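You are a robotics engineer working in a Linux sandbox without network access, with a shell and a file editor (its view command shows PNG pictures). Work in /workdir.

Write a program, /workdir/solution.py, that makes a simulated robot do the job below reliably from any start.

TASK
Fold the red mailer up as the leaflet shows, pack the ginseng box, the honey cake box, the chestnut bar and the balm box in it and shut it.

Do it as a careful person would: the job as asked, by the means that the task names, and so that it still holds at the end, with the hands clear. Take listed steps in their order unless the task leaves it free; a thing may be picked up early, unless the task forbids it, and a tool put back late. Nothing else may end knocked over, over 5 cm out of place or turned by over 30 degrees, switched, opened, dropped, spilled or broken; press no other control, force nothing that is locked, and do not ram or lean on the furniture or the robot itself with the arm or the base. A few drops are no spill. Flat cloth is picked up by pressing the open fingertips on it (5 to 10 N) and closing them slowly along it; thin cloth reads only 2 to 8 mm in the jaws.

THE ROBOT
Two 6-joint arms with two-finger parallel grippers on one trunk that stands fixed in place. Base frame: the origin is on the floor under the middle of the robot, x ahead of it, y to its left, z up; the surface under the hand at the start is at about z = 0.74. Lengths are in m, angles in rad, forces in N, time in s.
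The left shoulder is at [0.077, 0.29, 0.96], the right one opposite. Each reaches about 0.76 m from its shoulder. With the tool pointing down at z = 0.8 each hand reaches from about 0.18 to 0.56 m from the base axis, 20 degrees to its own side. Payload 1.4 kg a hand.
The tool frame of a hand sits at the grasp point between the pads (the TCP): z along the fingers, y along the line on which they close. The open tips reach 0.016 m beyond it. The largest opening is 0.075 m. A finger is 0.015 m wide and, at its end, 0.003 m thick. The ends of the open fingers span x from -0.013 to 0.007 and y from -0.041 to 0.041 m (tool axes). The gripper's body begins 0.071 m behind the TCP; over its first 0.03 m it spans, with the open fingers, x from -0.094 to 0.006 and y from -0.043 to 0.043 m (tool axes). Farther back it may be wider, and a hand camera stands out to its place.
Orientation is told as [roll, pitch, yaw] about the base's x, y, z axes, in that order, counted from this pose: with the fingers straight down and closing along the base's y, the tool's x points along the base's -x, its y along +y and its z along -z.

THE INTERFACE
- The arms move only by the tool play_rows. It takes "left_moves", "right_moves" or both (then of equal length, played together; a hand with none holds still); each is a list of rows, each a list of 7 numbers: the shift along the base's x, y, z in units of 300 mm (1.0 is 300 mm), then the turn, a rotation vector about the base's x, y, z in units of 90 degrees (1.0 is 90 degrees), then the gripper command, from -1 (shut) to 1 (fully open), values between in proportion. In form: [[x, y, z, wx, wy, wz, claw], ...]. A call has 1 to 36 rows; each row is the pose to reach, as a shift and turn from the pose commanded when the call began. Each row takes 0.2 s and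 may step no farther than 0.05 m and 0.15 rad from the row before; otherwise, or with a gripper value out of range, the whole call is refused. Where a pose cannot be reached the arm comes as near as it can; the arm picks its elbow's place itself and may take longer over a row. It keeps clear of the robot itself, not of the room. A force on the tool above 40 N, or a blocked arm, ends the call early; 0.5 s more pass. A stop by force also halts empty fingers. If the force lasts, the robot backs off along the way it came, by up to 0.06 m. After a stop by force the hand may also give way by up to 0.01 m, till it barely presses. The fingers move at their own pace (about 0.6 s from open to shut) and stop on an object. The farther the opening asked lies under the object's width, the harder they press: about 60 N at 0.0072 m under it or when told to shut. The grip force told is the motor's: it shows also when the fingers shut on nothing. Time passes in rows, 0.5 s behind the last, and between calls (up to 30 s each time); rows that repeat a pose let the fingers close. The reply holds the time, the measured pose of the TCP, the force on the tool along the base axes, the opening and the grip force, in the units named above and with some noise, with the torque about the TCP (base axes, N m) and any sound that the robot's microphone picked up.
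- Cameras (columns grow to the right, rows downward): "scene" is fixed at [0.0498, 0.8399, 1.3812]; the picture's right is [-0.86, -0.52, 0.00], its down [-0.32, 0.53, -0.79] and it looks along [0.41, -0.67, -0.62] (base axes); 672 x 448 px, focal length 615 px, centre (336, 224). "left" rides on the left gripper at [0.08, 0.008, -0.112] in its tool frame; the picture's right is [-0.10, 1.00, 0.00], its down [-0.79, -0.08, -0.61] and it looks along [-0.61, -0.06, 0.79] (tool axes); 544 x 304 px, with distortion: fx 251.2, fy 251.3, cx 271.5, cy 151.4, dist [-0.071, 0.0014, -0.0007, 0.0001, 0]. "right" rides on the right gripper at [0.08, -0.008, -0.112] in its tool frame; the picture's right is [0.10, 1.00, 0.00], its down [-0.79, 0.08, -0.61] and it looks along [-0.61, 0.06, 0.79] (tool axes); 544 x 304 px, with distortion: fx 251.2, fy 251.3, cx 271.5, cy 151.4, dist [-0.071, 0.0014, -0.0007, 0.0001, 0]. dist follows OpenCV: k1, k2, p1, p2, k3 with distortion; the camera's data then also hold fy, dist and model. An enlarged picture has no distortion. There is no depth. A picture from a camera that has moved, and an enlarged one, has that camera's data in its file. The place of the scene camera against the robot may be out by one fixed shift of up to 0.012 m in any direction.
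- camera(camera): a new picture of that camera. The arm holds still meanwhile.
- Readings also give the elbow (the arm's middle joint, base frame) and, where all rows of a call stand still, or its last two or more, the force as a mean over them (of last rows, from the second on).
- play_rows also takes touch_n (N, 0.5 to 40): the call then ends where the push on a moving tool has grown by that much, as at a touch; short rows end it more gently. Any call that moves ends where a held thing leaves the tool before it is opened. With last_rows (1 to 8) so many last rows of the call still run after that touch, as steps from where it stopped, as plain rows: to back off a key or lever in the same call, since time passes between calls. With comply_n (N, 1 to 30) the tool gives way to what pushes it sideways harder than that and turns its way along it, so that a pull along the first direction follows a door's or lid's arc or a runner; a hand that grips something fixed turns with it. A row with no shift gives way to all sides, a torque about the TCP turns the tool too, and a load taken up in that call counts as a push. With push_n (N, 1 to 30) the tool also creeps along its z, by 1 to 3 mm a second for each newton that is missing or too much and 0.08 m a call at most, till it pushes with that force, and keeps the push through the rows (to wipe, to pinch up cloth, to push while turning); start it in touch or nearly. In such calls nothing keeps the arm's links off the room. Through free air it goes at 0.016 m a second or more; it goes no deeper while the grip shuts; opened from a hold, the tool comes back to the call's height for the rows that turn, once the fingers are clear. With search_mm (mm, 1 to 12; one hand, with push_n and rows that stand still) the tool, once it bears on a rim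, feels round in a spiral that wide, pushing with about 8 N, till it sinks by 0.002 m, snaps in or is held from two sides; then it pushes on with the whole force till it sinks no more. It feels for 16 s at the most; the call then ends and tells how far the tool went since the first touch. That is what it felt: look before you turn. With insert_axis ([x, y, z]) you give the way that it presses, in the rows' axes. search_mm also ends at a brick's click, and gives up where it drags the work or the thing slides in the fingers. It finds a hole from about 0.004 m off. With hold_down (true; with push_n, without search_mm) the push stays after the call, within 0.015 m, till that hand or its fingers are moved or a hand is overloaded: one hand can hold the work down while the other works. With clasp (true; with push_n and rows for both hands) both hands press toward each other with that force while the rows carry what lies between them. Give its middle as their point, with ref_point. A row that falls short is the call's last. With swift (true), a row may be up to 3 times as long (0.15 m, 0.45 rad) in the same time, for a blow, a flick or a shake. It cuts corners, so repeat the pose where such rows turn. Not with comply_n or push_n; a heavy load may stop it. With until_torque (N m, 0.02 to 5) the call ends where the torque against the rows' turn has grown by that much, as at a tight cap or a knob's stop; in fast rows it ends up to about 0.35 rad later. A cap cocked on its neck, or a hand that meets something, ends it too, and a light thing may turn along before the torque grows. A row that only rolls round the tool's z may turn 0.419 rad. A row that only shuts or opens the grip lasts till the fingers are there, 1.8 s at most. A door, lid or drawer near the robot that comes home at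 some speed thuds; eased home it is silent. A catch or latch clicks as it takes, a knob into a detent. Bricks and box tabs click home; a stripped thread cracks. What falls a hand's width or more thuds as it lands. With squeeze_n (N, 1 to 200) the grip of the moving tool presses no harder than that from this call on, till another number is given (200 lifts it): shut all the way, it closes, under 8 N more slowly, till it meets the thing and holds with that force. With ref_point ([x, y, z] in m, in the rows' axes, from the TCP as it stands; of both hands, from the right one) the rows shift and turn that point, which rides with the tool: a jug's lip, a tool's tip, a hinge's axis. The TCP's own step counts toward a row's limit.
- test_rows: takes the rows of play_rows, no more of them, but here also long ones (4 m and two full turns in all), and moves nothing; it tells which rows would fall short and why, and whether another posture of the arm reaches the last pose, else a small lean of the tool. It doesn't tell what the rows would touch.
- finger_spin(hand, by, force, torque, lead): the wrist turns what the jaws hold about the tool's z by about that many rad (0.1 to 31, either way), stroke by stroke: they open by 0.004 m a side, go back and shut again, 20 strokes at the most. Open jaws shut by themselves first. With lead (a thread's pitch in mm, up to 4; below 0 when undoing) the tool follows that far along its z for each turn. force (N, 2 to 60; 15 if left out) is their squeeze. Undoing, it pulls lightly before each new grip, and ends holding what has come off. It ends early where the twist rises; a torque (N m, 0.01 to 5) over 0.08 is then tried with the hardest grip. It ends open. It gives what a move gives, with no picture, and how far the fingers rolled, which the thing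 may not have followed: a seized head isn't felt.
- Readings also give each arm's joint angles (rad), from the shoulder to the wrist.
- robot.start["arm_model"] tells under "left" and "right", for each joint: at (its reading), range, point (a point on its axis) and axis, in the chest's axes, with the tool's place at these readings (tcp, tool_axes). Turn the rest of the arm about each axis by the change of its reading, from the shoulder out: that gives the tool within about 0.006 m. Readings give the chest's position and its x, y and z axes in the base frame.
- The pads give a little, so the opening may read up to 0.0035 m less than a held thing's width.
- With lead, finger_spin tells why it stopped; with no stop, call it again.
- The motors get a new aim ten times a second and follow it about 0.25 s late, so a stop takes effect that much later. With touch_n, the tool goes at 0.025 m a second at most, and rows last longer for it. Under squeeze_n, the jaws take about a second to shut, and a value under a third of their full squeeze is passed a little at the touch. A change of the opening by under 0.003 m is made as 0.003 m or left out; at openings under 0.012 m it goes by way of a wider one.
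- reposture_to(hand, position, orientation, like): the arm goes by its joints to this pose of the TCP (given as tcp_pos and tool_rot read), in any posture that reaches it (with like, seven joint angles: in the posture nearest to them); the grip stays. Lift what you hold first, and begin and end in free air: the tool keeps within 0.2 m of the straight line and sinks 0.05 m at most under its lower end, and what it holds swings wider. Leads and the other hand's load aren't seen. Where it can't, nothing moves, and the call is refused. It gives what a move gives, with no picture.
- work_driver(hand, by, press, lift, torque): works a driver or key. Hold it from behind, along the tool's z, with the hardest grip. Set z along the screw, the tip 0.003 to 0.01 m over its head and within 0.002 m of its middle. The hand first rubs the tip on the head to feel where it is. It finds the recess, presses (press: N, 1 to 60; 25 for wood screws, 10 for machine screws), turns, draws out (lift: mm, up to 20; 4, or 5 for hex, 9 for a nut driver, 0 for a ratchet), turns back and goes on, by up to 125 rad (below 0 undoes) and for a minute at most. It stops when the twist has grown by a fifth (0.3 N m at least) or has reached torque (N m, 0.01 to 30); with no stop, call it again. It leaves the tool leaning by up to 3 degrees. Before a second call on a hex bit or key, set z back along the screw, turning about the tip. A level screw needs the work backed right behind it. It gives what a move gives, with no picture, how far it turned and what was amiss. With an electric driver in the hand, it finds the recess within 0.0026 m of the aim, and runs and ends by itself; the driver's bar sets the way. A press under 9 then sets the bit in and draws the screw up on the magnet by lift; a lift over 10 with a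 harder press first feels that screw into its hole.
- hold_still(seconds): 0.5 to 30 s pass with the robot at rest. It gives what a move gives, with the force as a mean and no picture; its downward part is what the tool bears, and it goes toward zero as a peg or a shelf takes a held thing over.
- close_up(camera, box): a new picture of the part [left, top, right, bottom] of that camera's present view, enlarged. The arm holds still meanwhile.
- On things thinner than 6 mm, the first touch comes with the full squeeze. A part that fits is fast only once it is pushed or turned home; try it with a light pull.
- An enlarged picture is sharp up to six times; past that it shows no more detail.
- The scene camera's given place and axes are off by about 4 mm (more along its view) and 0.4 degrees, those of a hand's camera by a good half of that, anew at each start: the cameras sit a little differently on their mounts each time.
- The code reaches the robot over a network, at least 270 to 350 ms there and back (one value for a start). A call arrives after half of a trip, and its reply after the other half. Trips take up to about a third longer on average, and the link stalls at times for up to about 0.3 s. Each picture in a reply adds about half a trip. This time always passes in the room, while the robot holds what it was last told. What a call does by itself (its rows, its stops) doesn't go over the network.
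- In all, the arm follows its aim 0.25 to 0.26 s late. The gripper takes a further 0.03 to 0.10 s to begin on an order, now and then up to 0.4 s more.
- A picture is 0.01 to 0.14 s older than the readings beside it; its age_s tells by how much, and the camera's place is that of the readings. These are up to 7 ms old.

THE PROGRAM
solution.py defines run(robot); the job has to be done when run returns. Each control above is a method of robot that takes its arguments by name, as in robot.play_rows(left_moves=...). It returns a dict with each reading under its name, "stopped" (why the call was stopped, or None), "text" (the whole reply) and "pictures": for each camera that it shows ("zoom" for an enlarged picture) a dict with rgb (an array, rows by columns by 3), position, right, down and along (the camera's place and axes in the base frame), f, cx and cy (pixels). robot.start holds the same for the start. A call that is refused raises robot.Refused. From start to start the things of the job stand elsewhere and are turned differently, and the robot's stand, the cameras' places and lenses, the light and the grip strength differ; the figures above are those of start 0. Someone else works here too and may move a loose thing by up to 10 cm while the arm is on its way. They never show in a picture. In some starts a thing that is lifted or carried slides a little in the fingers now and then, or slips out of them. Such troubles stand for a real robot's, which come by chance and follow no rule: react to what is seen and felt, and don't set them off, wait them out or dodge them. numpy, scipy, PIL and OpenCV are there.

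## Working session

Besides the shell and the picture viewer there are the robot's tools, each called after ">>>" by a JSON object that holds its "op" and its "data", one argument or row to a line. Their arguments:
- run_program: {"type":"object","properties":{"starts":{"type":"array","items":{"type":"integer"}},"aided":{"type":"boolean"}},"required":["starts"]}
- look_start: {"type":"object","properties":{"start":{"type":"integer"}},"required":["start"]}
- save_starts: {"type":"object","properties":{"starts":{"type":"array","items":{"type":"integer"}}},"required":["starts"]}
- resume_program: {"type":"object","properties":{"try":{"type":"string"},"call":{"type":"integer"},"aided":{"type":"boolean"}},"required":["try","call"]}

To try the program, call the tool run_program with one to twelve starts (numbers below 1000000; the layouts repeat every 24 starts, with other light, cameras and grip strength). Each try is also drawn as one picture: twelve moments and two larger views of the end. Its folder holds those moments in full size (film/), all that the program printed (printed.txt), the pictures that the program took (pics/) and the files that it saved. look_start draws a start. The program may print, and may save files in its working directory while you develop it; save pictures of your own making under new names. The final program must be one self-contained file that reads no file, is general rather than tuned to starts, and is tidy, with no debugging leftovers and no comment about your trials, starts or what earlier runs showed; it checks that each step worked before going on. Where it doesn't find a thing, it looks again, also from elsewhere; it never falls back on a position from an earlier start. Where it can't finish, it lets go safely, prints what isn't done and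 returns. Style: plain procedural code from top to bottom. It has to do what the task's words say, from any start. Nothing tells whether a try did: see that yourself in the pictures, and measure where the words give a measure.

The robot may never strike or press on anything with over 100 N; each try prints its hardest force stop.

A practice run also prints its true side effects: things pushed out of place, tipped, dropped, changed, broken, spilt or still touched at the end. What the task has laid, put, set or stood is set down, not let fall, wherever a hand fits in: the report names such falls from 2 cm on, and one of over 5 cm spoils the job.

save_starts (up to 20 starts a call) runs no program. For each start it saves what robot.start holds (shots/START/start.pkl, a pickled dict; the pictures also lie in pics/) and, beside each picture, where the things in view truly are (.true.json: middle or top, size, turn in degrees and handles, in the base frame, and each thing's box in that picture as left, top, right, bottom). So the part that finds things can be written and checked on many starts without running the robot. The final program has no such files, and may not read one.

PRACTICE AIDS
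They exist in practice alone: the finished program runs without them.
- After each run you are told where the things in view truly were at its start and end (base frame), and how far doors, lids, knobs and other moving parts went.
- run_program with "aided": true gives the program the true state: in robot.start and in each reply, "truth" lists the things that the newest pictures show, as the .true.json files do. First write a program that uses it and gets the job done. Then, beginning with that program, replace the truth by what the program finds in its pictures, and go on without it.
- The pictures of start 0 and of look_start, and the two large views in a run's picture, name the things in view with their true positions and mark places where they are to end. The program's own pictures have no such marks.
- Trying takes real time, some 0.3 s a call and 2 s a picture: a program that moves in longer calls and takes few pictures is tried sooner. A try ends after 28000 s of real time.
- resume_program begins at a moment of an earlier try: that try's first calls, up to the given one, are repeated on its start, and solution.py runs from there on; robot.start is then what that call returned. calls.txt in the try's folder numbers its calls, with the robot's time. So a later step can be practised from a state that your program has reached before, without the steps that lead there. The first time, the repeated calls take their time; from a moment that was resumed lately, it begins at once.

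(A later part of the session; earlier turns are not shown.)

```bash
cd /workdir && wc -l src/*.py && cat tmp/g.sh
```

```text
  352 src/10_lib.py
   44 src/15_model.py
  293 src/20_see.py
  116 src/25_items.py
  270 src/28_ready.py
  356 src/30_fold.py
   72 src/40_pack.py
  134 src/50_shut.py
   42 src/90_run.py
 1679 total
#!/bin/bash
# tmp/g.sh run 'starts' 'regex' [keep-angles regex] [width]: compact log lines
cd /workdir; for s in $2; do grep -E "$3" runs/$1*_start$s/log.txt | python3 -c "
import sys,re
keep=re.compile('^(${4:-.*})=')
for l in sys.stdin:
    w=[x for x in l.split() if not(re.match(r'^[a-z]{1,3}=-?\d+$',x) and not keep.match(x)) and not re.match(r'^(T-?\d|g\d+$)',x)]
    print('$s',' '.join(w).replace('[ ','[').replace('.]',']').replace('. ',' ')[:${5:-190}])"; done
```

```bash
cd /workdir && cat src/10_lib.py
```

```text
import re

import numpy as np
import cv2
from scipy.linalg import block_diag
from scipy.spatial.transform import Rotation

HANDS = ('left', 'right')
OTHER = {'left': 'right', 'right': 'left'}
SIDE = {'left': -1, 'right': 1}       # sign of u on each hand's side of the mailer
DOWN = np.diag([-1., 1., -1.])        # tool axes at roll = pitch = yaw = 0
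UP = np.array([0., 0., 1.])
TABLE = 0.74
TIP = 0.016                           # fingertips beyond the TCP
PALM = -0.071                         # the gripper's body, behind it


class S:
    """What is known about the robot and the mailer at present."""
    robot = reply = None
    read, sent = {}, {}                       # (position, axes) by the motors: as measured and as commanded
    pos, rot, force, gap = {}, {}, {}, {}     # measured, with the arms' errors taken out
    aim = {}                                  # commanded (position, axes, opening), likewise
    errors = {'left': np.zeros(18), 'right': np.zeros(18), 'scene': np.zeros(6)}
    doubt = None                              # root of the errors' covariance
    pressing = {}                             # for a hand that keeps up a push: its pose at rest and its aim
    origin, axes = np.zeros(3), np.eye(3)     # the mailer's frame
    folds = {}                                # the angles of its panels, in degrees
    table = easel = None                      # the table's near, far, right and left edges; the easel's near right corner
    items = {}                                # the places (x, y, yaw) of the things that lie on the table
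    places = {}                               # where the mailer is to be for each part of the job
    clicks = 0                                # how many were heard


class Failed(Exception):
    """A step that could not be brought to an end."""


def sin(degrees):
    return np.sin(np.radians(degrees))


def cos(degrees):
    return np.cos(np.radians(degrees))


def tan(degrees):
    return np.tan(np.radians(degrees))


def turn(vector):
    return cv2.Rodrigues(np.asarray(vector, float))[0]


def yawed(degrees):
    return turn([0, 0, np.radians(degrees)])


def rotvec(matrix):
    return Rotation.from_matrix(matrix).as_rotvec()


def unit(vector):
    return np.asarray(vector, float) / np.linalg.norm(vector)


# ---------------------------------------------------------------- the arms

def joint_lines(hand, position, axes):
    """A point on each joint's axis and its direction, from the shoulder out, for a pose of the tool."""
    foot, wrist = np.array([0.06, -0.3 * SIDE[hand], 0.96]), position - axes @ (0.0439, 0, 0.1663)
    ahead = unit((wrist - foot) * (1, 1, 0))
    across = np.array([-ahead[1], ahead[0], 0])
    link = unit(axes[:, 2] - across * (across @ axes[:, 2]))
    shoulder, pitch = foot + 0.02 * ahead, wrist - 0.074 * link
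    span = np.linalg.norm(pitch - shoulder)
    rise = np.arccos(min(1, (0.264 ** 2 + span ** 2 - 0.2522 ** 2) / (2 * 0.264 * span)))
    elbow = shoulder + turn(-rise * across) @ (pitch - shoulder) * 0.264 / span
    return [(foot, UP), (shoulder, across), (elbow, across), (pitch, across), (wrist, np.cross(link, across)), (wrist, axes[:, 2])]


MIDDLE = {hand: np.array([0.35, -0.15 * SIDE[hand], 0.85]) for hand in HANDS}
MIDDLE_LINES = {hand: joint_lines(hand, MIDDLE[hand], DOWN) for hand in HANDS}


def true_pose(hand, position, axes, errors=None, lines=None):
    """Where the tool is when the motors read a pose. The errors are the joints' offsets, a turn and a shift of the arm."""
    errors, middle = S.errors[hand] if errors is None else errors, MIDDLE[hand]
    lines = lines or joint_lines(hand, position, axes)
    for i in reversed(range(6)):
        (pivot, axis), (middle_pivot, middle_axis) = lines[i], MIDDLE_LINES[hand][i]
        spin = turn(axis * errors[i])
        position, axes = pivot + spin @ (position - pivot), spin @ axes
        middle = middle_pivot + turn(middle_axis * errors[i]) @ (middle - middle_pivot)
    spin = turn(errors[6:9])
    return MIDDLE[hand] + errors[9:12] + spin @ (position - middle), spin @ axes


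def motor_pose(hand, position, axes):
    """What the motors have to read for the tool to be in a pose."""
    guess = position, axes
    for _ in range(3):
        reached = true_pose(hand, *guess)
        guess = guess[0] + position - reached[0], guess[1] @ reached[1].T @ axes
    return guess[0], turn(rotvec(guess[1]))


def room(points):
    """How far points are from the wall and from the easel, which leans back."""
    x, y, z = np.moveaxis(points, -1, 0)
    ahead, aside = (S.easel[0] + 0.6 * (z - TABLE) - x) * 0.85, S.easel[1] - y
    return np.minimum(S.table[1] - x, np.hypot(ahead.clip(0), aside.clip(0)) + np.maximum(ahead, aside).clip(None, 0))


def wrist_roll(hand, position, axes, _=None):
    hinge = joint_lines(hand, position, axes)[4][1]
    return np.degrees(np.arctan2(axes[:, 1] @ hinge, -axes[:, 0] @ hinge))


def slack(hand, position, axes, _=None):
    """By how many degrees or mm a pose keeps off the arm's limits, the trunk, the furniture and the folded mailer."""
    (foot, _), (shoulder, across), (elbow, _), (pitch, _), (wrist, _), _ = joint_lines(hand, position, axes)
    forearm, link = pitch - elbow, wrist - pitch
    bend = np.degrees(np.arctan2(np.cross(forearm, link) @ across, forearm @ link)) - 14
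    roll = abs(wrist_roll(hand, position, axes))
    spheres = np.array([(0, -38, 12, 4), (0, 38, 12, 4), (-85, -35, -65, 12), (-85, 35, -65, 12), (0, -35, -80, 12),
                        (0, 35, -80, 12), (85, 0, -118, 20), (-44, 0, -166, 66)])
    points, radii = np.vstack([position + spheres[:, :3] @ axes.T / 1000, pitch]), np.append(spheres[:, 3], 66)
    gaps = [room(points) * 1000, np.linalg.norm((points - (0.161, 9, 0.876)).clip(0), axis=1) * 1000,
            np.linalg.norm((points - foot).clip((-9, -9, 0)), axis=1) * 1000 - 55]
    for middle, half in (((0, 0, 0), (112, 70, 66)), ((0, 70, 160), (155, 12, 95))) if 'back' in S.folds else ():
        gaps.append(np.linalg.norm((np.abs(local(points) - middle) - half).clip(0), axis=1))
    return min(88 - abs(bend), 118 - roll, 511 - np.linalg.norm(pitch - shoulder) * 1000, (gaps - radii).min())


# ---------------------------------------------------------------- moving

def note(reply):
    S.reply = reply
    S.clicks += sum(line.count('click') for line in reply.get('text', '').splitlines() if 'heard' in line)
    for hand in HANDS:
        if hand + '_tcp_pos' in reply:
            S.read[hand] = np.array(reply[hand + '_tcp_pos']), Rotation.from_euler('xyz', reply[hand + '_tool_rot']).as_matrix() @ DOWN
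            S.pos[hand], S.rot[hand] = true_pose(hand, *S.read[hand])
            S.force[hand] = np.array(reply[hand + '_ft_force'])
            S.gap[hand] = reply[hand + '_opening'] * 1000
    return reply


def aim_here(hand):
    S.sent[hand], S.aim[hand] = S.read[hand], (S.pos[hand], S.rot[hand], S.aim[hand][2])


def make_rows(paths, step, swing):
    """Cuts the hands' waypoints into equally many short steps; a wide roll goes through the middle of the wrist's range."""
    rows = {hand: [S.aim[hand]] for hand in paths}
    for i in range(max(map(len, paths.values()))):
        legs, count = {}, 1
        for hand, path in paths.items():
            start = rows[hand][-1]
            goal = [a if b is None else b for a, b in zip(start, path[min(i, len(path) - 1)])]
            roll = wrist_roll(hand, *goal) - wrist_roll(hand, *start)
            roll *= abs(roll) > 100
            shift, spin = goal[0] - start[0], rotvec(goal[1] @ yawed(-roll) @ start[1].T)
            legs[hand] = start, shift, spin, roll, goal[2] - start[2]
            angle = max(np.linalg.norm(spin + np.radians(roll) * pose[1][:, 2]) for pose in (start, goal))
            count = max(count, int(np.ceil(max(np.linalg.norm(shift) * 1000 / step, angle / swing))))
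        for hand, (start, shift, spin, roll, widen) in legs.items():
            for s in np.arange(1, count + 1) / count:
                rows[hand].append((start[0] + shift * s, turn(spin * s) @ start[1] @ yawed(roll * s), start[2] + widen * s))
    return {hand: poses[1:] for hand, poses in rows.items()}


def move(step=45, swing=0.13, rest=0, carrying=False, retries=6, **options):
    """Plays the waypoints given as left=[...] and right=[...]; False if the hands did not get to their end.

    It goes on past a row that falls a little short, and after a stop that only tells of card leaving the jaws
    or of a jolt to the hand that stands still.
    """
    rows = make_rows({hand: options.pop(hand) for hand in HANDS if hand in options}, step, swing)
    rows = {hand: poses + poses[-1:] * rest for hand, poses in rows.items()}
    orders = {hand: [(*motor_pose(hand, p, axes), gap) for p, axes, gap in poses] for hand, poses in rows.items()}
    done, total = 0, len(next(iter(rows.values())))
    while done < total:
        count = min(36, total - done)
        for hand, poses in orders.items():
            turns = [np.linalg.norm(rotvec(axes @ S.sent[hand][1].T)) for _, axes, _ in poses[done:done + count]]
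            count = next((i for i, angle in enumerate(turns) if angle > 2.9), count)
        moves = {hand + '_moves': [[*((p - S.sent[hand][0]) / 0.3).tolist(),
                                    *(rotvec(axes @ S.sent[hand][1].T) / (np.pi / 2)).tolist(),
                                    float(np.clip(gap / 37.5 - 1, -1, 1))]
                                   for p, axes, gap in poses[done:done + count]] for hand, poses in orders.items()}
        reply = note(S.robot.play_rows(**moves, **options))
        stop = reply['stopped'] or ''
        short = re.search(r'as far as the arm can: row (\d+)(?:.*?short by ([\d.]+) m)?', reply['text'])
        row = re.search(r'in row (\d+)', stop) or short
        done += min(count, int(row[1])) if row else count
        for hand, poses in rows.items():
            S.aim[hand], S.sent[hand] = poses[done - 1], orders[hand][done - 1][:2]
            S.pressing.pop(hand, None)
        if stop or short:
            for hand in HANDS if stop else rows:
                aim_here(hand)
            pressing, S.pressing = S.pressing, {}
            if stop and pressing:
                move(**{hand: [aim] for hand, (_, aim) in pressing.items()}, step=10)
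            S.pressing = pressing
            if not stop:
                go_on = float(short[2] or 1) < 0.015
            elif 'left the tool' in stop:
                go_on = not carrying
            else:
                go_on = 'changed by as much' not in stop and not any(hand + ' hand' in stop for hand in rows)
            if not go_on or not retries:
                return False
            remaining = {hand: poses[done - bool(stop):] for hand, poses in rows.items()}
            return (done == total and not stop) or move(step, swing, 0, carrying, retries - 1, **remaining, **options)
    return True


def go(hand, *path, **options):
    return move(**{hand: list(path)}, **options)


def travel(**paths):
    """Moves hands through free air, where they have to arrive."""
    for _ in range(3):
        if not move(**paths, rest=1):
            raise Failed('the way of a hand was blocked')
        astray = [hand for hand in paths if np.linalg.norm(lag(hand)) > 5.5]
        if not astray:
            return
        paths = {hand: [S.aim[hand]] for hand in astray}
        for hand in astray:
            aim_here(hand)


def wait(seconds):
    note(S.robot.hold_still(seconds=seconds))


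def jaws(hand, gap, **options):
    return go(hand, (None, None, gap), **options)


# ---------------------------------------------------------------- the mailer's frame
# Millimetres from the middle of the base: u to the right, v toward the lid, z up from the table.

def set_frame(x, y, yaw):
    S.origin, S.axes = np.array([x, y, TABLE]), yawed(yaw)


def frame():
    return np.array([*S.origin[:2], np.degrees(np.arctan2(S.axes[1, 0], S.axes[0, 0]))])


def world(points):
    return S.origin + np.asarray(points, float) @ S.axes.T / 1000


def local(position):
    return (position - S.origin) @ S.axes * 1000


def tool(along, edge):
    """Tool axes with the fingers along one direction and their straight edge toward another."""
    z = unit(along)
    x = unit(np.asarray(edge, float) - z * (z @ edge))
    return S.axes @ np.stack([x, np.cross(z, x), z], 1)


def leaning(hand, out=0, back=0, roll=0):
    """Tool axes that lean toward the hand's own side and toward the robot, by degrees.

    At roll 0 the fingers' straight edge faces the robot and the jaws shut along u; at 90 it faces the hand's own side.
    """
    return tool((-SIDE[hand] * tan(out), tan(back), -1), (SIDE[hand] * sin(roll), -cos(roll), 0))


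def at(point, axes, gap=None, finger=0):
    """The waypoint that has the middle between the fingertips (or, with finger = +-1, one of them) at a point."""
    aside = finger * gap / 2000 if finger else 0
    return world(point) - TIP * axes[:, 2] - aside * axes[:, 1], axes, gap


def over(place, z, lean=0, tilt=0, gap=None):
    """The waypoint with the fingertips at a height over a place (x, y, yaw), the straight edge and the lean toward its yaw."""
    axes = yawed(place[2] - 180) @ turn((np.radians(tilt), 0, 0)) @ turn((0, -np.radians(lean), 0)) @ DOWN
    return np.array([*place[:2], TABLE + z / 1000]) - TIP * axes[:, 2], axes, gap


def strained(hand, waypoint, force, where=TIP):
    """The aim that makes the soft wrist exert a force (N, mailer's axes) while it stands at a waypoint."""
    position, axes, gap = waypoint
    force, end = S.axes @ force, position + where * axes[:, 2]
    lines = joint_lines(hand, position, axes)
    for (pivot, axis), stiffness in ((lines[4], 15), (lines[3], 14)):
        spin = turn(axis * (axis @ np.cross(end - pivot, force)) / stiffness)
        position, axes = pivot + spin @ (position - pivot), spin @ axes
    return position + force / 2200, axes, gap


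def by(shift, hand, gap=None):
    """The waypoint that lies a shift away from the hand's present aim."""
    return S.aim[hand][0] + S.axes @ np.asarray(shift, float) / 1000, None, gap


def tip(hand, finger=0):
    return local(S.pos[hand] + S.rot[hand] @ (0, finger * S.gap[hand] / 2000, TIP))


def lag(hand):
    """How far the fingertips stay behind their aim."""
    return local(S.aim[hand][0] + TIP * S.aim[hand][1][:, 2]) - tip(hand)


def follow(hand, waypoints, most=45, **options):
    """Takes the fingertips through waypoints against a load, aiming beyond each by what the soft wrist gives way."""
    beyond = lag(hand) * (1, 1, 0)
    for position, axes, gap in waypoints:
        if not go(hand, (position + S.axes @ beyond / 1000, axes, gap), **options):
            return False
        beyond = lag(hand) * (1, 1, 0)
        beyond *= min(1, most / (np.linalg.norm(beyond) + 1e-9))
    return True


def touch_down(hand, newtons=3, depth=-16, finger=0):
    """Lowers the hand till it touches; gives the height of the fingertips there."""
    go(hand, by((0, 0, depth - tip(hand, finger)[2]), hand), step=5, touch_n=newtons)
    return tip(hand, finger)[2]


def push(hand, force, rounds=2, where=TIP):
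    """Presses on what the hand touches (N, mailer's axes), and keeps pressing till the hand is moved."""
    at_rest, asked = (S.pos[hand], S.rot[hand], None), np.array(force, float)
    for _ in range(rounds):
        go(hand, strained(hand, at_rest, asked, where), step=10, rest=1)
        missing = force + S.axes.T @ S.force[hand]
        if np.linalg.norm(missing) < 4:
            break
        asked += 0.8 * missing
    S.pressing[hand] = at_rest, S.aim[hand]


def lift_off(*hands, height=45):
    """Ends a press without dragging what was pressed, and rises."""
    paths = {}
    for hand in hands:
        position, axes = S.pos[hand], S.rot[hand]
        paths[hand] = [(position + (0, 0, up / 1000), axes, None) for up in (2, 5, height)]
    move(**paths)
```

```bash
cd /workdir && cat src/30_fold.py
```

```text
# ---------------------------------------------------------------- folding

def press_on(hand, spot, axes, newtons=20, approach=50):
    travel(**{hand: [at((*spot, approach), axes, 0), at((*spot, 16), axes)]})
    touch_down(hand)
    push(hand, (0, 0, -newtons))


def has_card(hand):
    return 1.5 < S.gap[hand] < 5


def front_edge(angle, along, axes, level, gap=0, ahead=0):
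    """The aim with which the left hand bears, with some newtons along the card, on the front edge of the blank as it rises about its back crease."""
    across, radius = 1.4 * min(angle / 12, 1), 196 - ahead
    force = (0, along * cos(angle) + across * sin(angle), across * cos(angle) - along * sin(angle))
    return strained('left', at((-50, 63.5 - radius * cos(angle), level + radius * sin(angle)), axes, gap, -1), force)


def loosen_front(highest):
    """Draws the held blank against the left fingertips, which lift its front edge by friction, so that it stays off the table."""
    level = touch_down('left', 2.5)
    go('left', by((0, 0, -7), 'left'))
    push('right', (0, 0, -9))
    go('right', by((0, -42, 0), 'right'), step=5, rest=1)
    push('right', (0, -4, -23))
    S.origin = world((0, tip('left')[1] + 132.5, 0))
    dbg('held', *HANDS)

    def edge(angle, along, level=level, ahead=0):
        return front_edge(angle, along, leaning('left', 0, -1 - angle / 2, 90), level, 0, ahead)

    go('left', edge(0, 8, level - 7), step=12)
    go('left', *[edge(angle, 8) for angle in (2, 4, *np.linspace(7, highest, 7))], step=6, rest=10)
    dbg('lifted', 'left')
    go('left', edge(16, 7), edge(10, 7), edge(4, 5), edge(4, 0, ahead=-15), step=12)
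    dbg('down', 'left')


def prise_up_front(highest):
    """Holds the blank down, scoops its front edge up so that it bends at the back crease, and pinches that edge."""
    hook, hold, scoop = leaning('left', 0, -1, 90), leaning('right', 24, -12, -70), leaning('left', 0, 24, 90)
    travel(left=[at((-50, -150, 70), hook, 0), at((-50, -143, 16), hook)], right=[at((30, 114, 70), hold, 0), at((30, 114, 16), hold)])
    touch_down('right')
    if world((-50, -138, 0))[0] > S.table[0]:
        loosen_front(highest)
        go('left', at((-50, -146, 40), scoop, 45, -1), at((-50, -140, 14), scoop, 75, -1))
        level = touch_down('left', 2.5, finger=-1)
        go('left', front_edge(0, 5, scoop, level + 1, 75), step=12, rest=1)
    else:
        push('right', (0, -4, -23))
        go('left', at((-50, -146, 40), scoop, 45, -1), *[at((-50, v, z), scoop, 75, -1) for v, z in ((-146, 14), (-146, -9), (-126, -9))], step=20)
        level = 0

    def edge(angle, along, ahead, gap=75):
        return front_edge(angle, along, leaning('left', max(0, angle - 50) / 2, 24, 90), level, gap, ahead)

    go('left', *[edge(angle, 5, 0) for angle in (1, 2, 4, 7, 10)], step=6)
    dbg('10', 'left')
    go('left', *[edge(angle, 3, 4 + angle / 5) for angle in (20, 30, 40, 50, 60, 70, 78, 85)], step=12)
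    dbg('85', *HANDS)
    wait(10)
    go('left', *[edge(angle, 0, 22) for angle in (72, 60, 48)], step=20)
    go('left', edge(48, 0, 22, 35), edge(48, 0, 22, 0), step=8, rest=3)
    dbg('pinched', 'left')
    lift_off('right', height=60)
    return has_card('left')


def raise_front():
    """Stands the pinched front wall up and folds it on, so that it springs back upright."""
    u, upright, holding, (x, y, yaw) = -50, leaning('left', 6, 0, 90), leaning('right', 32, 0, 10), S.places['walls']
    travel(right=[at((215, 110, 135), holding)])
    set_frame(x, S.origin[1], yaw)
    go('left', at((u, -55, 95), leaning('left', 3, 12, 90)), at((u, -66.5, 60), upright), step=15)
    set_frame(x, y, yaw)
    go('left', at((u, -66.5, 58), upright), step=15)
    dbg('upright', 'left')
    grip = touch_down('left', 4, depth=10)
    S.origin = world((tip('left') - (u, -66.5, 0)) * (1, 1, 0))
    travel(right=[at((140, 50, 90), holding)])
    press_on('right', (77, 18), holding)

    def arc(angle, gap, radius=47):
        point = (u, -66.5 - radius * cos(angle) - 1.5 * sin(angle), 1.5 + radius * sin(angle) - 1.5 * cos(angle))
        return at(point, upright, gap, -1)

    go('left', strained('left', arc(90, 12, grip), (0, 3, 0)), rest=1)
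    dbg('opened', *HANDS)
    follow('left', [arc(92, 30), *[arc(angle, 55) for angle in (98, 106, 114, 122, 129, 135, 135)]], step=12)
    push('left', (0, 3, -13), rounds=3)
    wait(20)
    dbg('flat', *HANDS)
    lift_off('left', height=12)
    go('left', at((u, -70, 52), upright, 55, -1), at((u, -66.5, 52), upright), at((u, -66.5, 100), upright), step=20)
    aside = leaning('left', 20, 0, -55)
    travel(left=[at((-165, -20, 100), aside, 0)])
    S.folds.update(front=82, back=35, lid=0)
    look('front', 'back')
    press_on('left', (-163, -20), aside, approach=100)
    lift_off('right', height=60)


def raise_back():
    """Turns the lid over like a page, so that the back wall springs back upright."""

    def page(angle, radius, u=78, out=50, behind=8):
        point = (u, 66.5 + radius * cos(angle) + behind * sin(angle), radius * sin(angle) - behind * cos(angle))
        return at(point, leaning('right', out, 0, 0), 0)

    travel(right=[at((200, 90, 110), page(0, 0, out=56)[1], 0), page(15, 130, 200, 56)])
    go('right', page(13, 130, out=56), step=25)
    dbg('under', *HANDS)
    go('right', page(25, 148, out=56), page(40, 160, out=56), page(55, 160, out=56), page(70, 150, out=54), page(85, 135),
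       page(100, 125), page(116, 115), page(128, 105), step=20)
    dbg('pass2', 'right')
    follow('right', [page(132, 88), page(135, 72), page(137, 62), page(137, 62)], step=20)
    push('right', (0, -3, -11), rounds=3)
    wait(20)
    dbg('pressed', *HANDS)
    lift_off('right', height=12)
    go('right', *[page(angle, 100, 85) for angle in (125, 110, 95, 78)], page(72, 115, 190), at((200, 0, 160), page(0, 0)[1]), step=25)
    S.folds.update(back=82)
    look('front', 'back')


def raise_walls():
    for highest in (25, 30, 22, 25, 28):
        if prise_up_front(highest):
            break
        go('left', by((0, -40, 20), 'left', 40))
        match(high_pictures(HIGH_LOOKS[:1]) + [picture('scene')], ())
    else:
        raise Failed('the front edge of the blank could not be lifted')
    raise_front()
    if S.folds['front'] < 60:
        raise Failed('the front wall does not stay up')
    for _ in range(3):
        raise_back()
        if S.folds['back'] > 70:
            lift_off('left', height=100)
            return
    raise Failed('the back wall does not stay up')


def front_grip(hand, z, gap=None):
    return at((SIDE[hand] * 62, -68, z), leaning(hand, 21, 0, 90), gap)


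def pinch_front(hand, place=None):
    """Takes the front wall between the fingers, and slides the mailer by it to a place if one is given."""
    for _ in range(3):
        travel(**{hand: [front_grip(hand, 115, 50)]})
        if go(hand, front_grip(hand, 42), step=25) and jaws(hand, 0, rest=1, squeeze_n=200) and has_card(hand):
            break
        let_go_front(hand)
        look('front', 'back')
    else:
        raise Failed('the front wall could not be gripped')
    if place is not None and np.abs((frame() - place) / (0.005, 0.005, 2)).max() > 1:
        set_frame(*place)
        go(hand, front_grip(hand, 44), step=15, swing=0.08, rest=1)


def hold_front(hand, place=None):
    pinch_front(hand, place)
    touch_down(hand, 4, depth=20)
    push(hand, (0, 0, -14))


def let_go_front(hand):
    go(hand, (S.pos[hand], S.rot[hand], None), (None, None, 30), rest=1)
    go(hand, by((0, 0, 75), hand))


def tuck_ears(hand):
    """Sweeps both ears on one side round with a fingertip, so far that they spring back square to their walls."""
    side, holder = SIDE[hand], OTHER[hand]
    # For each angle of the back (1) and the front (-1) ear, how the hand leans so that only the fingertip touches it.
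    leans = {1: {-30: (58, 20, 35), 0: (62, -2, 20), 30: (63, -4, 20), 55: (59, 18, 20), 80: (58, 30, 24), 95: (47, 28, 68),
                 110: (39, 26, 98), 160: (40, 32, 92)},
             -1: {-40: (18, 4, -70), 0: (18, 12, -70), 35: (22, 8, -70), 70: (25, 3, -70), 130: (25, -4, -70), 160: (25, -12, -70)}}

    def sweep(end, angle, radius=46, z=21, behind=7):
        point = (side * (105 + radius * cos(angle) + behind * sin(angle)), end * (67.5 - radius * sin(angle) + behind * cos(angle)), z)
        lean = [np.interp(angle, list(leans[end]), values) for values in zip(*leans[end].values())]
        return at(point, leaning(hand, *lean), 0)

    travel(**{hand: [at((side * 205, 0, 110), sweep(1, 35)[1], 0)]})
    press_on(holder, (-side * 55, -5), leaning(holder, 20, 12, 90), approach=110)
    look('front', 'back')
    low = sweep(1, -30)[1]
    go(hand, at((side * 210, 60, 70), low), at((side * 195, 106, 30), low), at((side * 152, 107, 22), low), step=30)
    for end in (1, -1):
        go(hand, *[sweep(end, angle) for angle in (0, 15, 30, 43, 55, 68, 80, 95, 110, 122)], step=10)
        dbg('120', hand)
        follow(hand, [sweep(end, angle) for angle in (140, 155, 158)], step=10)
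        wait(8)
        dbg('ear', hand)
        go(hand, *[sweep(end, angle) for angle in (135, 110, 95, 80, 62)], step=20)
        if end == 1:
            go(hand, sweep(1, 55, z=80), sweep(-1, 30, z=95), sweep(-1, -40, z=85), sweep(-1, -40), step=30)
    go(hand, by((0, 0, 80), hand))
    lift_off(holder, height=110)
    S.folds.update({hand + ' front ear': 90, hand + ' back ear': 88, 'front': 77})
    look('front', 'back', hand + ' front ear', hand + ' back ear')


def fold_ears():
    pinch_front('left', S.places['ears'])
    let_go_front('left')
    for hand in HANDS:
        for _ in range(2):
            tuck_ears(hand)
            if min(S.folds[hand + ' front ear'], S.folds[hand + ' back ear']) > 55:
                break
        else:
            raise Failed(f'the {hand} ears do not stay in')


def raised(hand, angle, radius=110, behind=6):
    """The waypoint from which a fingertip props a side panel at an angle."""
    point = (SIDE[hand] * (108.3 + radius * cos(angle) + behind * sin(angle)), min(-15, angle - 45), radius * sin(angle) - behind * cos(angle))
    return at(point, leaning(hand, 50 - angle / 4, 10 + angle / 6, 0), 0)


def crease_side(hand):
    """Tilts the mailer by its front wall, slips a fingertip under one side panel and bends the panel, so that it stays off the table."""
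    side, holder, scoop = SIDE[hand], OTHER[hand], leaning(hand, 50, 10, 0)
    for height in (98, 108):
        travel(**{hand: [at((side * 262, -45, 110), scoop, 0)]})
        pinch_front(holder, S.places['sides'])
        go(holder, front_grip(holder, height), step=15)
        go(hand, at((side * 262, -45, 16), scoop), at((side * 222, -45, 11), scoop), step=25)
        dbg('under', *HANDS)
        go(holder, front_grip(holder, 48), step=15)
        touch_down(holder, 4, depth=20)
        push(holder, (0, 0, -14))
        go(hand, *[raised(hand, angle) for angle in (15, 30, 45, 60, 75, 88)], step=15)
        dbg('raised', *HANDS)
        go(hand, raised(hand, 60), raised(hand, 30, 120), raised(hand, 25, 160), raised(hand, 50, 170), step=30)
        let_go_front(holder)
        S.folds.update({hand + ' outer': 38, hand + ' top': 2, hand + ' inner': 2, 'front': 83})
        look('back', hand + ' outer')
        if S.folds[hand + ' outer'] > 25:
            return
    raise Failed(f'the {hand} side wall could not be lifted')


def lid_at(z):
    """The v of the upright lid at a height."""
    return 67 + 63 / tan(S.folds['back']) + (z - 64) / tan(S.folds['back'] + S.folds['lid'])


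def right_back_wall(hand):
    """Nudges the lid forward by its wing, till the back ears stand on the base."""
    side, axes = SIDE[hand], leaning(hand, 50, 20, 0)
    for forward in (69, 65, 60):
        behind = max(lid_at(130) + 28, 115)
        go(hand, *[at((side * u, v, 130), axes, 0) for u, v in ((205, 40), (185, behind), (138, behind))])
        go(hand, at((side * 138, forward, 130), axes), step=12, rest=8)
        go(hand, at((side * 138, 105, 130), axes), step=10)
        go(hand, at((side * 190, 105, 130), axes), at((side * 225, 20, 130), axes))
        look('back')
        if S.folds['back'] > 81:
            return
    raise Failed('the back wall does not stand upright')


def clear_wing(hand):
    """Bends a wing of the lid a little backward, out of the way of the side panel."""
    side, axes = SIDE[hand], leaning(hand, 50, 25, 0)
    go(hand, at((side * 205, 15, 135), axes, 0), at((side * 138, 20, 135), axes))
    go(hand, at((side * 138, 95, 135), axes), step=12, rest=8)
    dbg('wing back', hand)
    go(hand, at((side * 138, 30, 135), axes), at((side * 225, 15, 135), axes), step=30)


def stand_side(hand):
    """Props a side panel upright, past the wing of the lid."""
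    for _ in range(3):
        go(hand, raised(hand, 22, 160), raised(hand, 22))
        go(hand, *[raised(hand, angle) for angle in (45, 60, 72, 80)], step=20, rest=1)
        dbg('raised', *HANDS)
        if abs(lag(hand)[0]) < 9:
            return go(hand, raised(hand, 88))
        go(hand, raised(hand, 60), raised(hand, 30, 120), raised(hand, 25, 160), raised(hand, 50, 170), step=30)
        clear_wing(hand)
    raise Failed(f'the {hand} side panel does not get past the lid')


def roll_side(hand):
    """Rolls the inner half of a propped side panel over the ears, and squeezes it against the outer half."""
    side = SIDE[hand]

    def rolled(angle, out, gap=75, radius=46, behind=6):
        point = (side * (108.3 - radius * sin(angle) + behind * cos(angle)), min(22, angle / 2 - 12), 64.5 + radius * cos(angle) + behind * sin(angle))
        return at(point, leaning(hand, out, min(50, 25 + angle * 0.4), 0), gap, side)

    def astride(inner, gap, z):
        return at((side * (inner + gap / 2), 22, z), leaning(hand, 0, 50, 0), gap)

    go(hand, rolled(3, 24, 0), *[rolled(3, 22, gap) for gap in (15, 30, 45, 60, 75)], step=12)
    go(hand, *[rolled(angle, 22 - angle / 4) for angle in (12, 30, 50, 68, 82)], step=12)
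    dbg('rolled', hand)
    go(hand, astride(62, 75, 60), astride(64, 75, 46), step=6, rest=1)
    go(hand, astride(66, 60, 44), astride(68, 46, 40), astride(74, 39, 32), astride(80, 33, 24), step=4, rest=1)
    dbg('deep', hand)
    for z in (21, 19, 19, 22, 17):
        go(hand, astride(90, 21, z), astride(97, 14, z), rest=1)
        go(hand, astride(105, 0, z), rest=6, squeeze_n=200)
        dbg('shut', hand)
        if S.gap[hand] < 11:
            return
    raise Failed(f'the {hand} inner wall does not go round')


def press_tabs(hand):
    """Bears on a rolled wall with the palm while the jaws move its tabs to and fro over their slots; True if they clicked."""
    clicks = S.clicks
    jaws(hand, 13, rest=2)
    go(hand, by((0, 0, -22), hand), step=3, touch_n=6)
    for squeeze in (20, 35, 12, 60, 25):
        push(hand, (0, 0, -16), where=PALM)
        dbg('pressed', hand)
        if S.clicks > clicks:
            break
        for newtons in (squeeze, 9, 5):
            jaws(hand, 0, rest=3, squeeze_n=newtons)
        dbg('eased', hand)
        jaws(hand, 12.5, rest=2, squeeze_n=200)
    push(hand, (0, 0, -19), where=PALM)
    dbg('home', *HANDS)
    lift_off(hand, height=8)
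    jaws(hand, 34, rest=1)
    go(hand, by((0, -5, 75), hand), step=25)
    return S.clicks > clicks


def fold_sides():
    for hand in reversed(HANDS):
        crease_side(hand)
    for hand, make_way in zip(HANDS, (right_back_wall, clear_wing)):
        travel(**{hand: [at((SIDE[hand] * 225, 0, 135), leaning(hand, 50, 12, 0), 0)]})
        hold_front(OTHER[hand])
        make_way(hand)
        stand_side(hand)
        roll_side(hand)
        clicked = press_tabs(hand)
        let_go_front(OTHER[hand])
        S.folds.update({hand + ' outer': 90, hand + ' top': 90, hand + ' inner': 90, 'front': 88, 'back': 88})
        look('back', hand + ' outer')
        if not clicked or S.folds[hand + ' outer'] < 78:
            raise Failed(f'the {hand} side wall did not lock')
```

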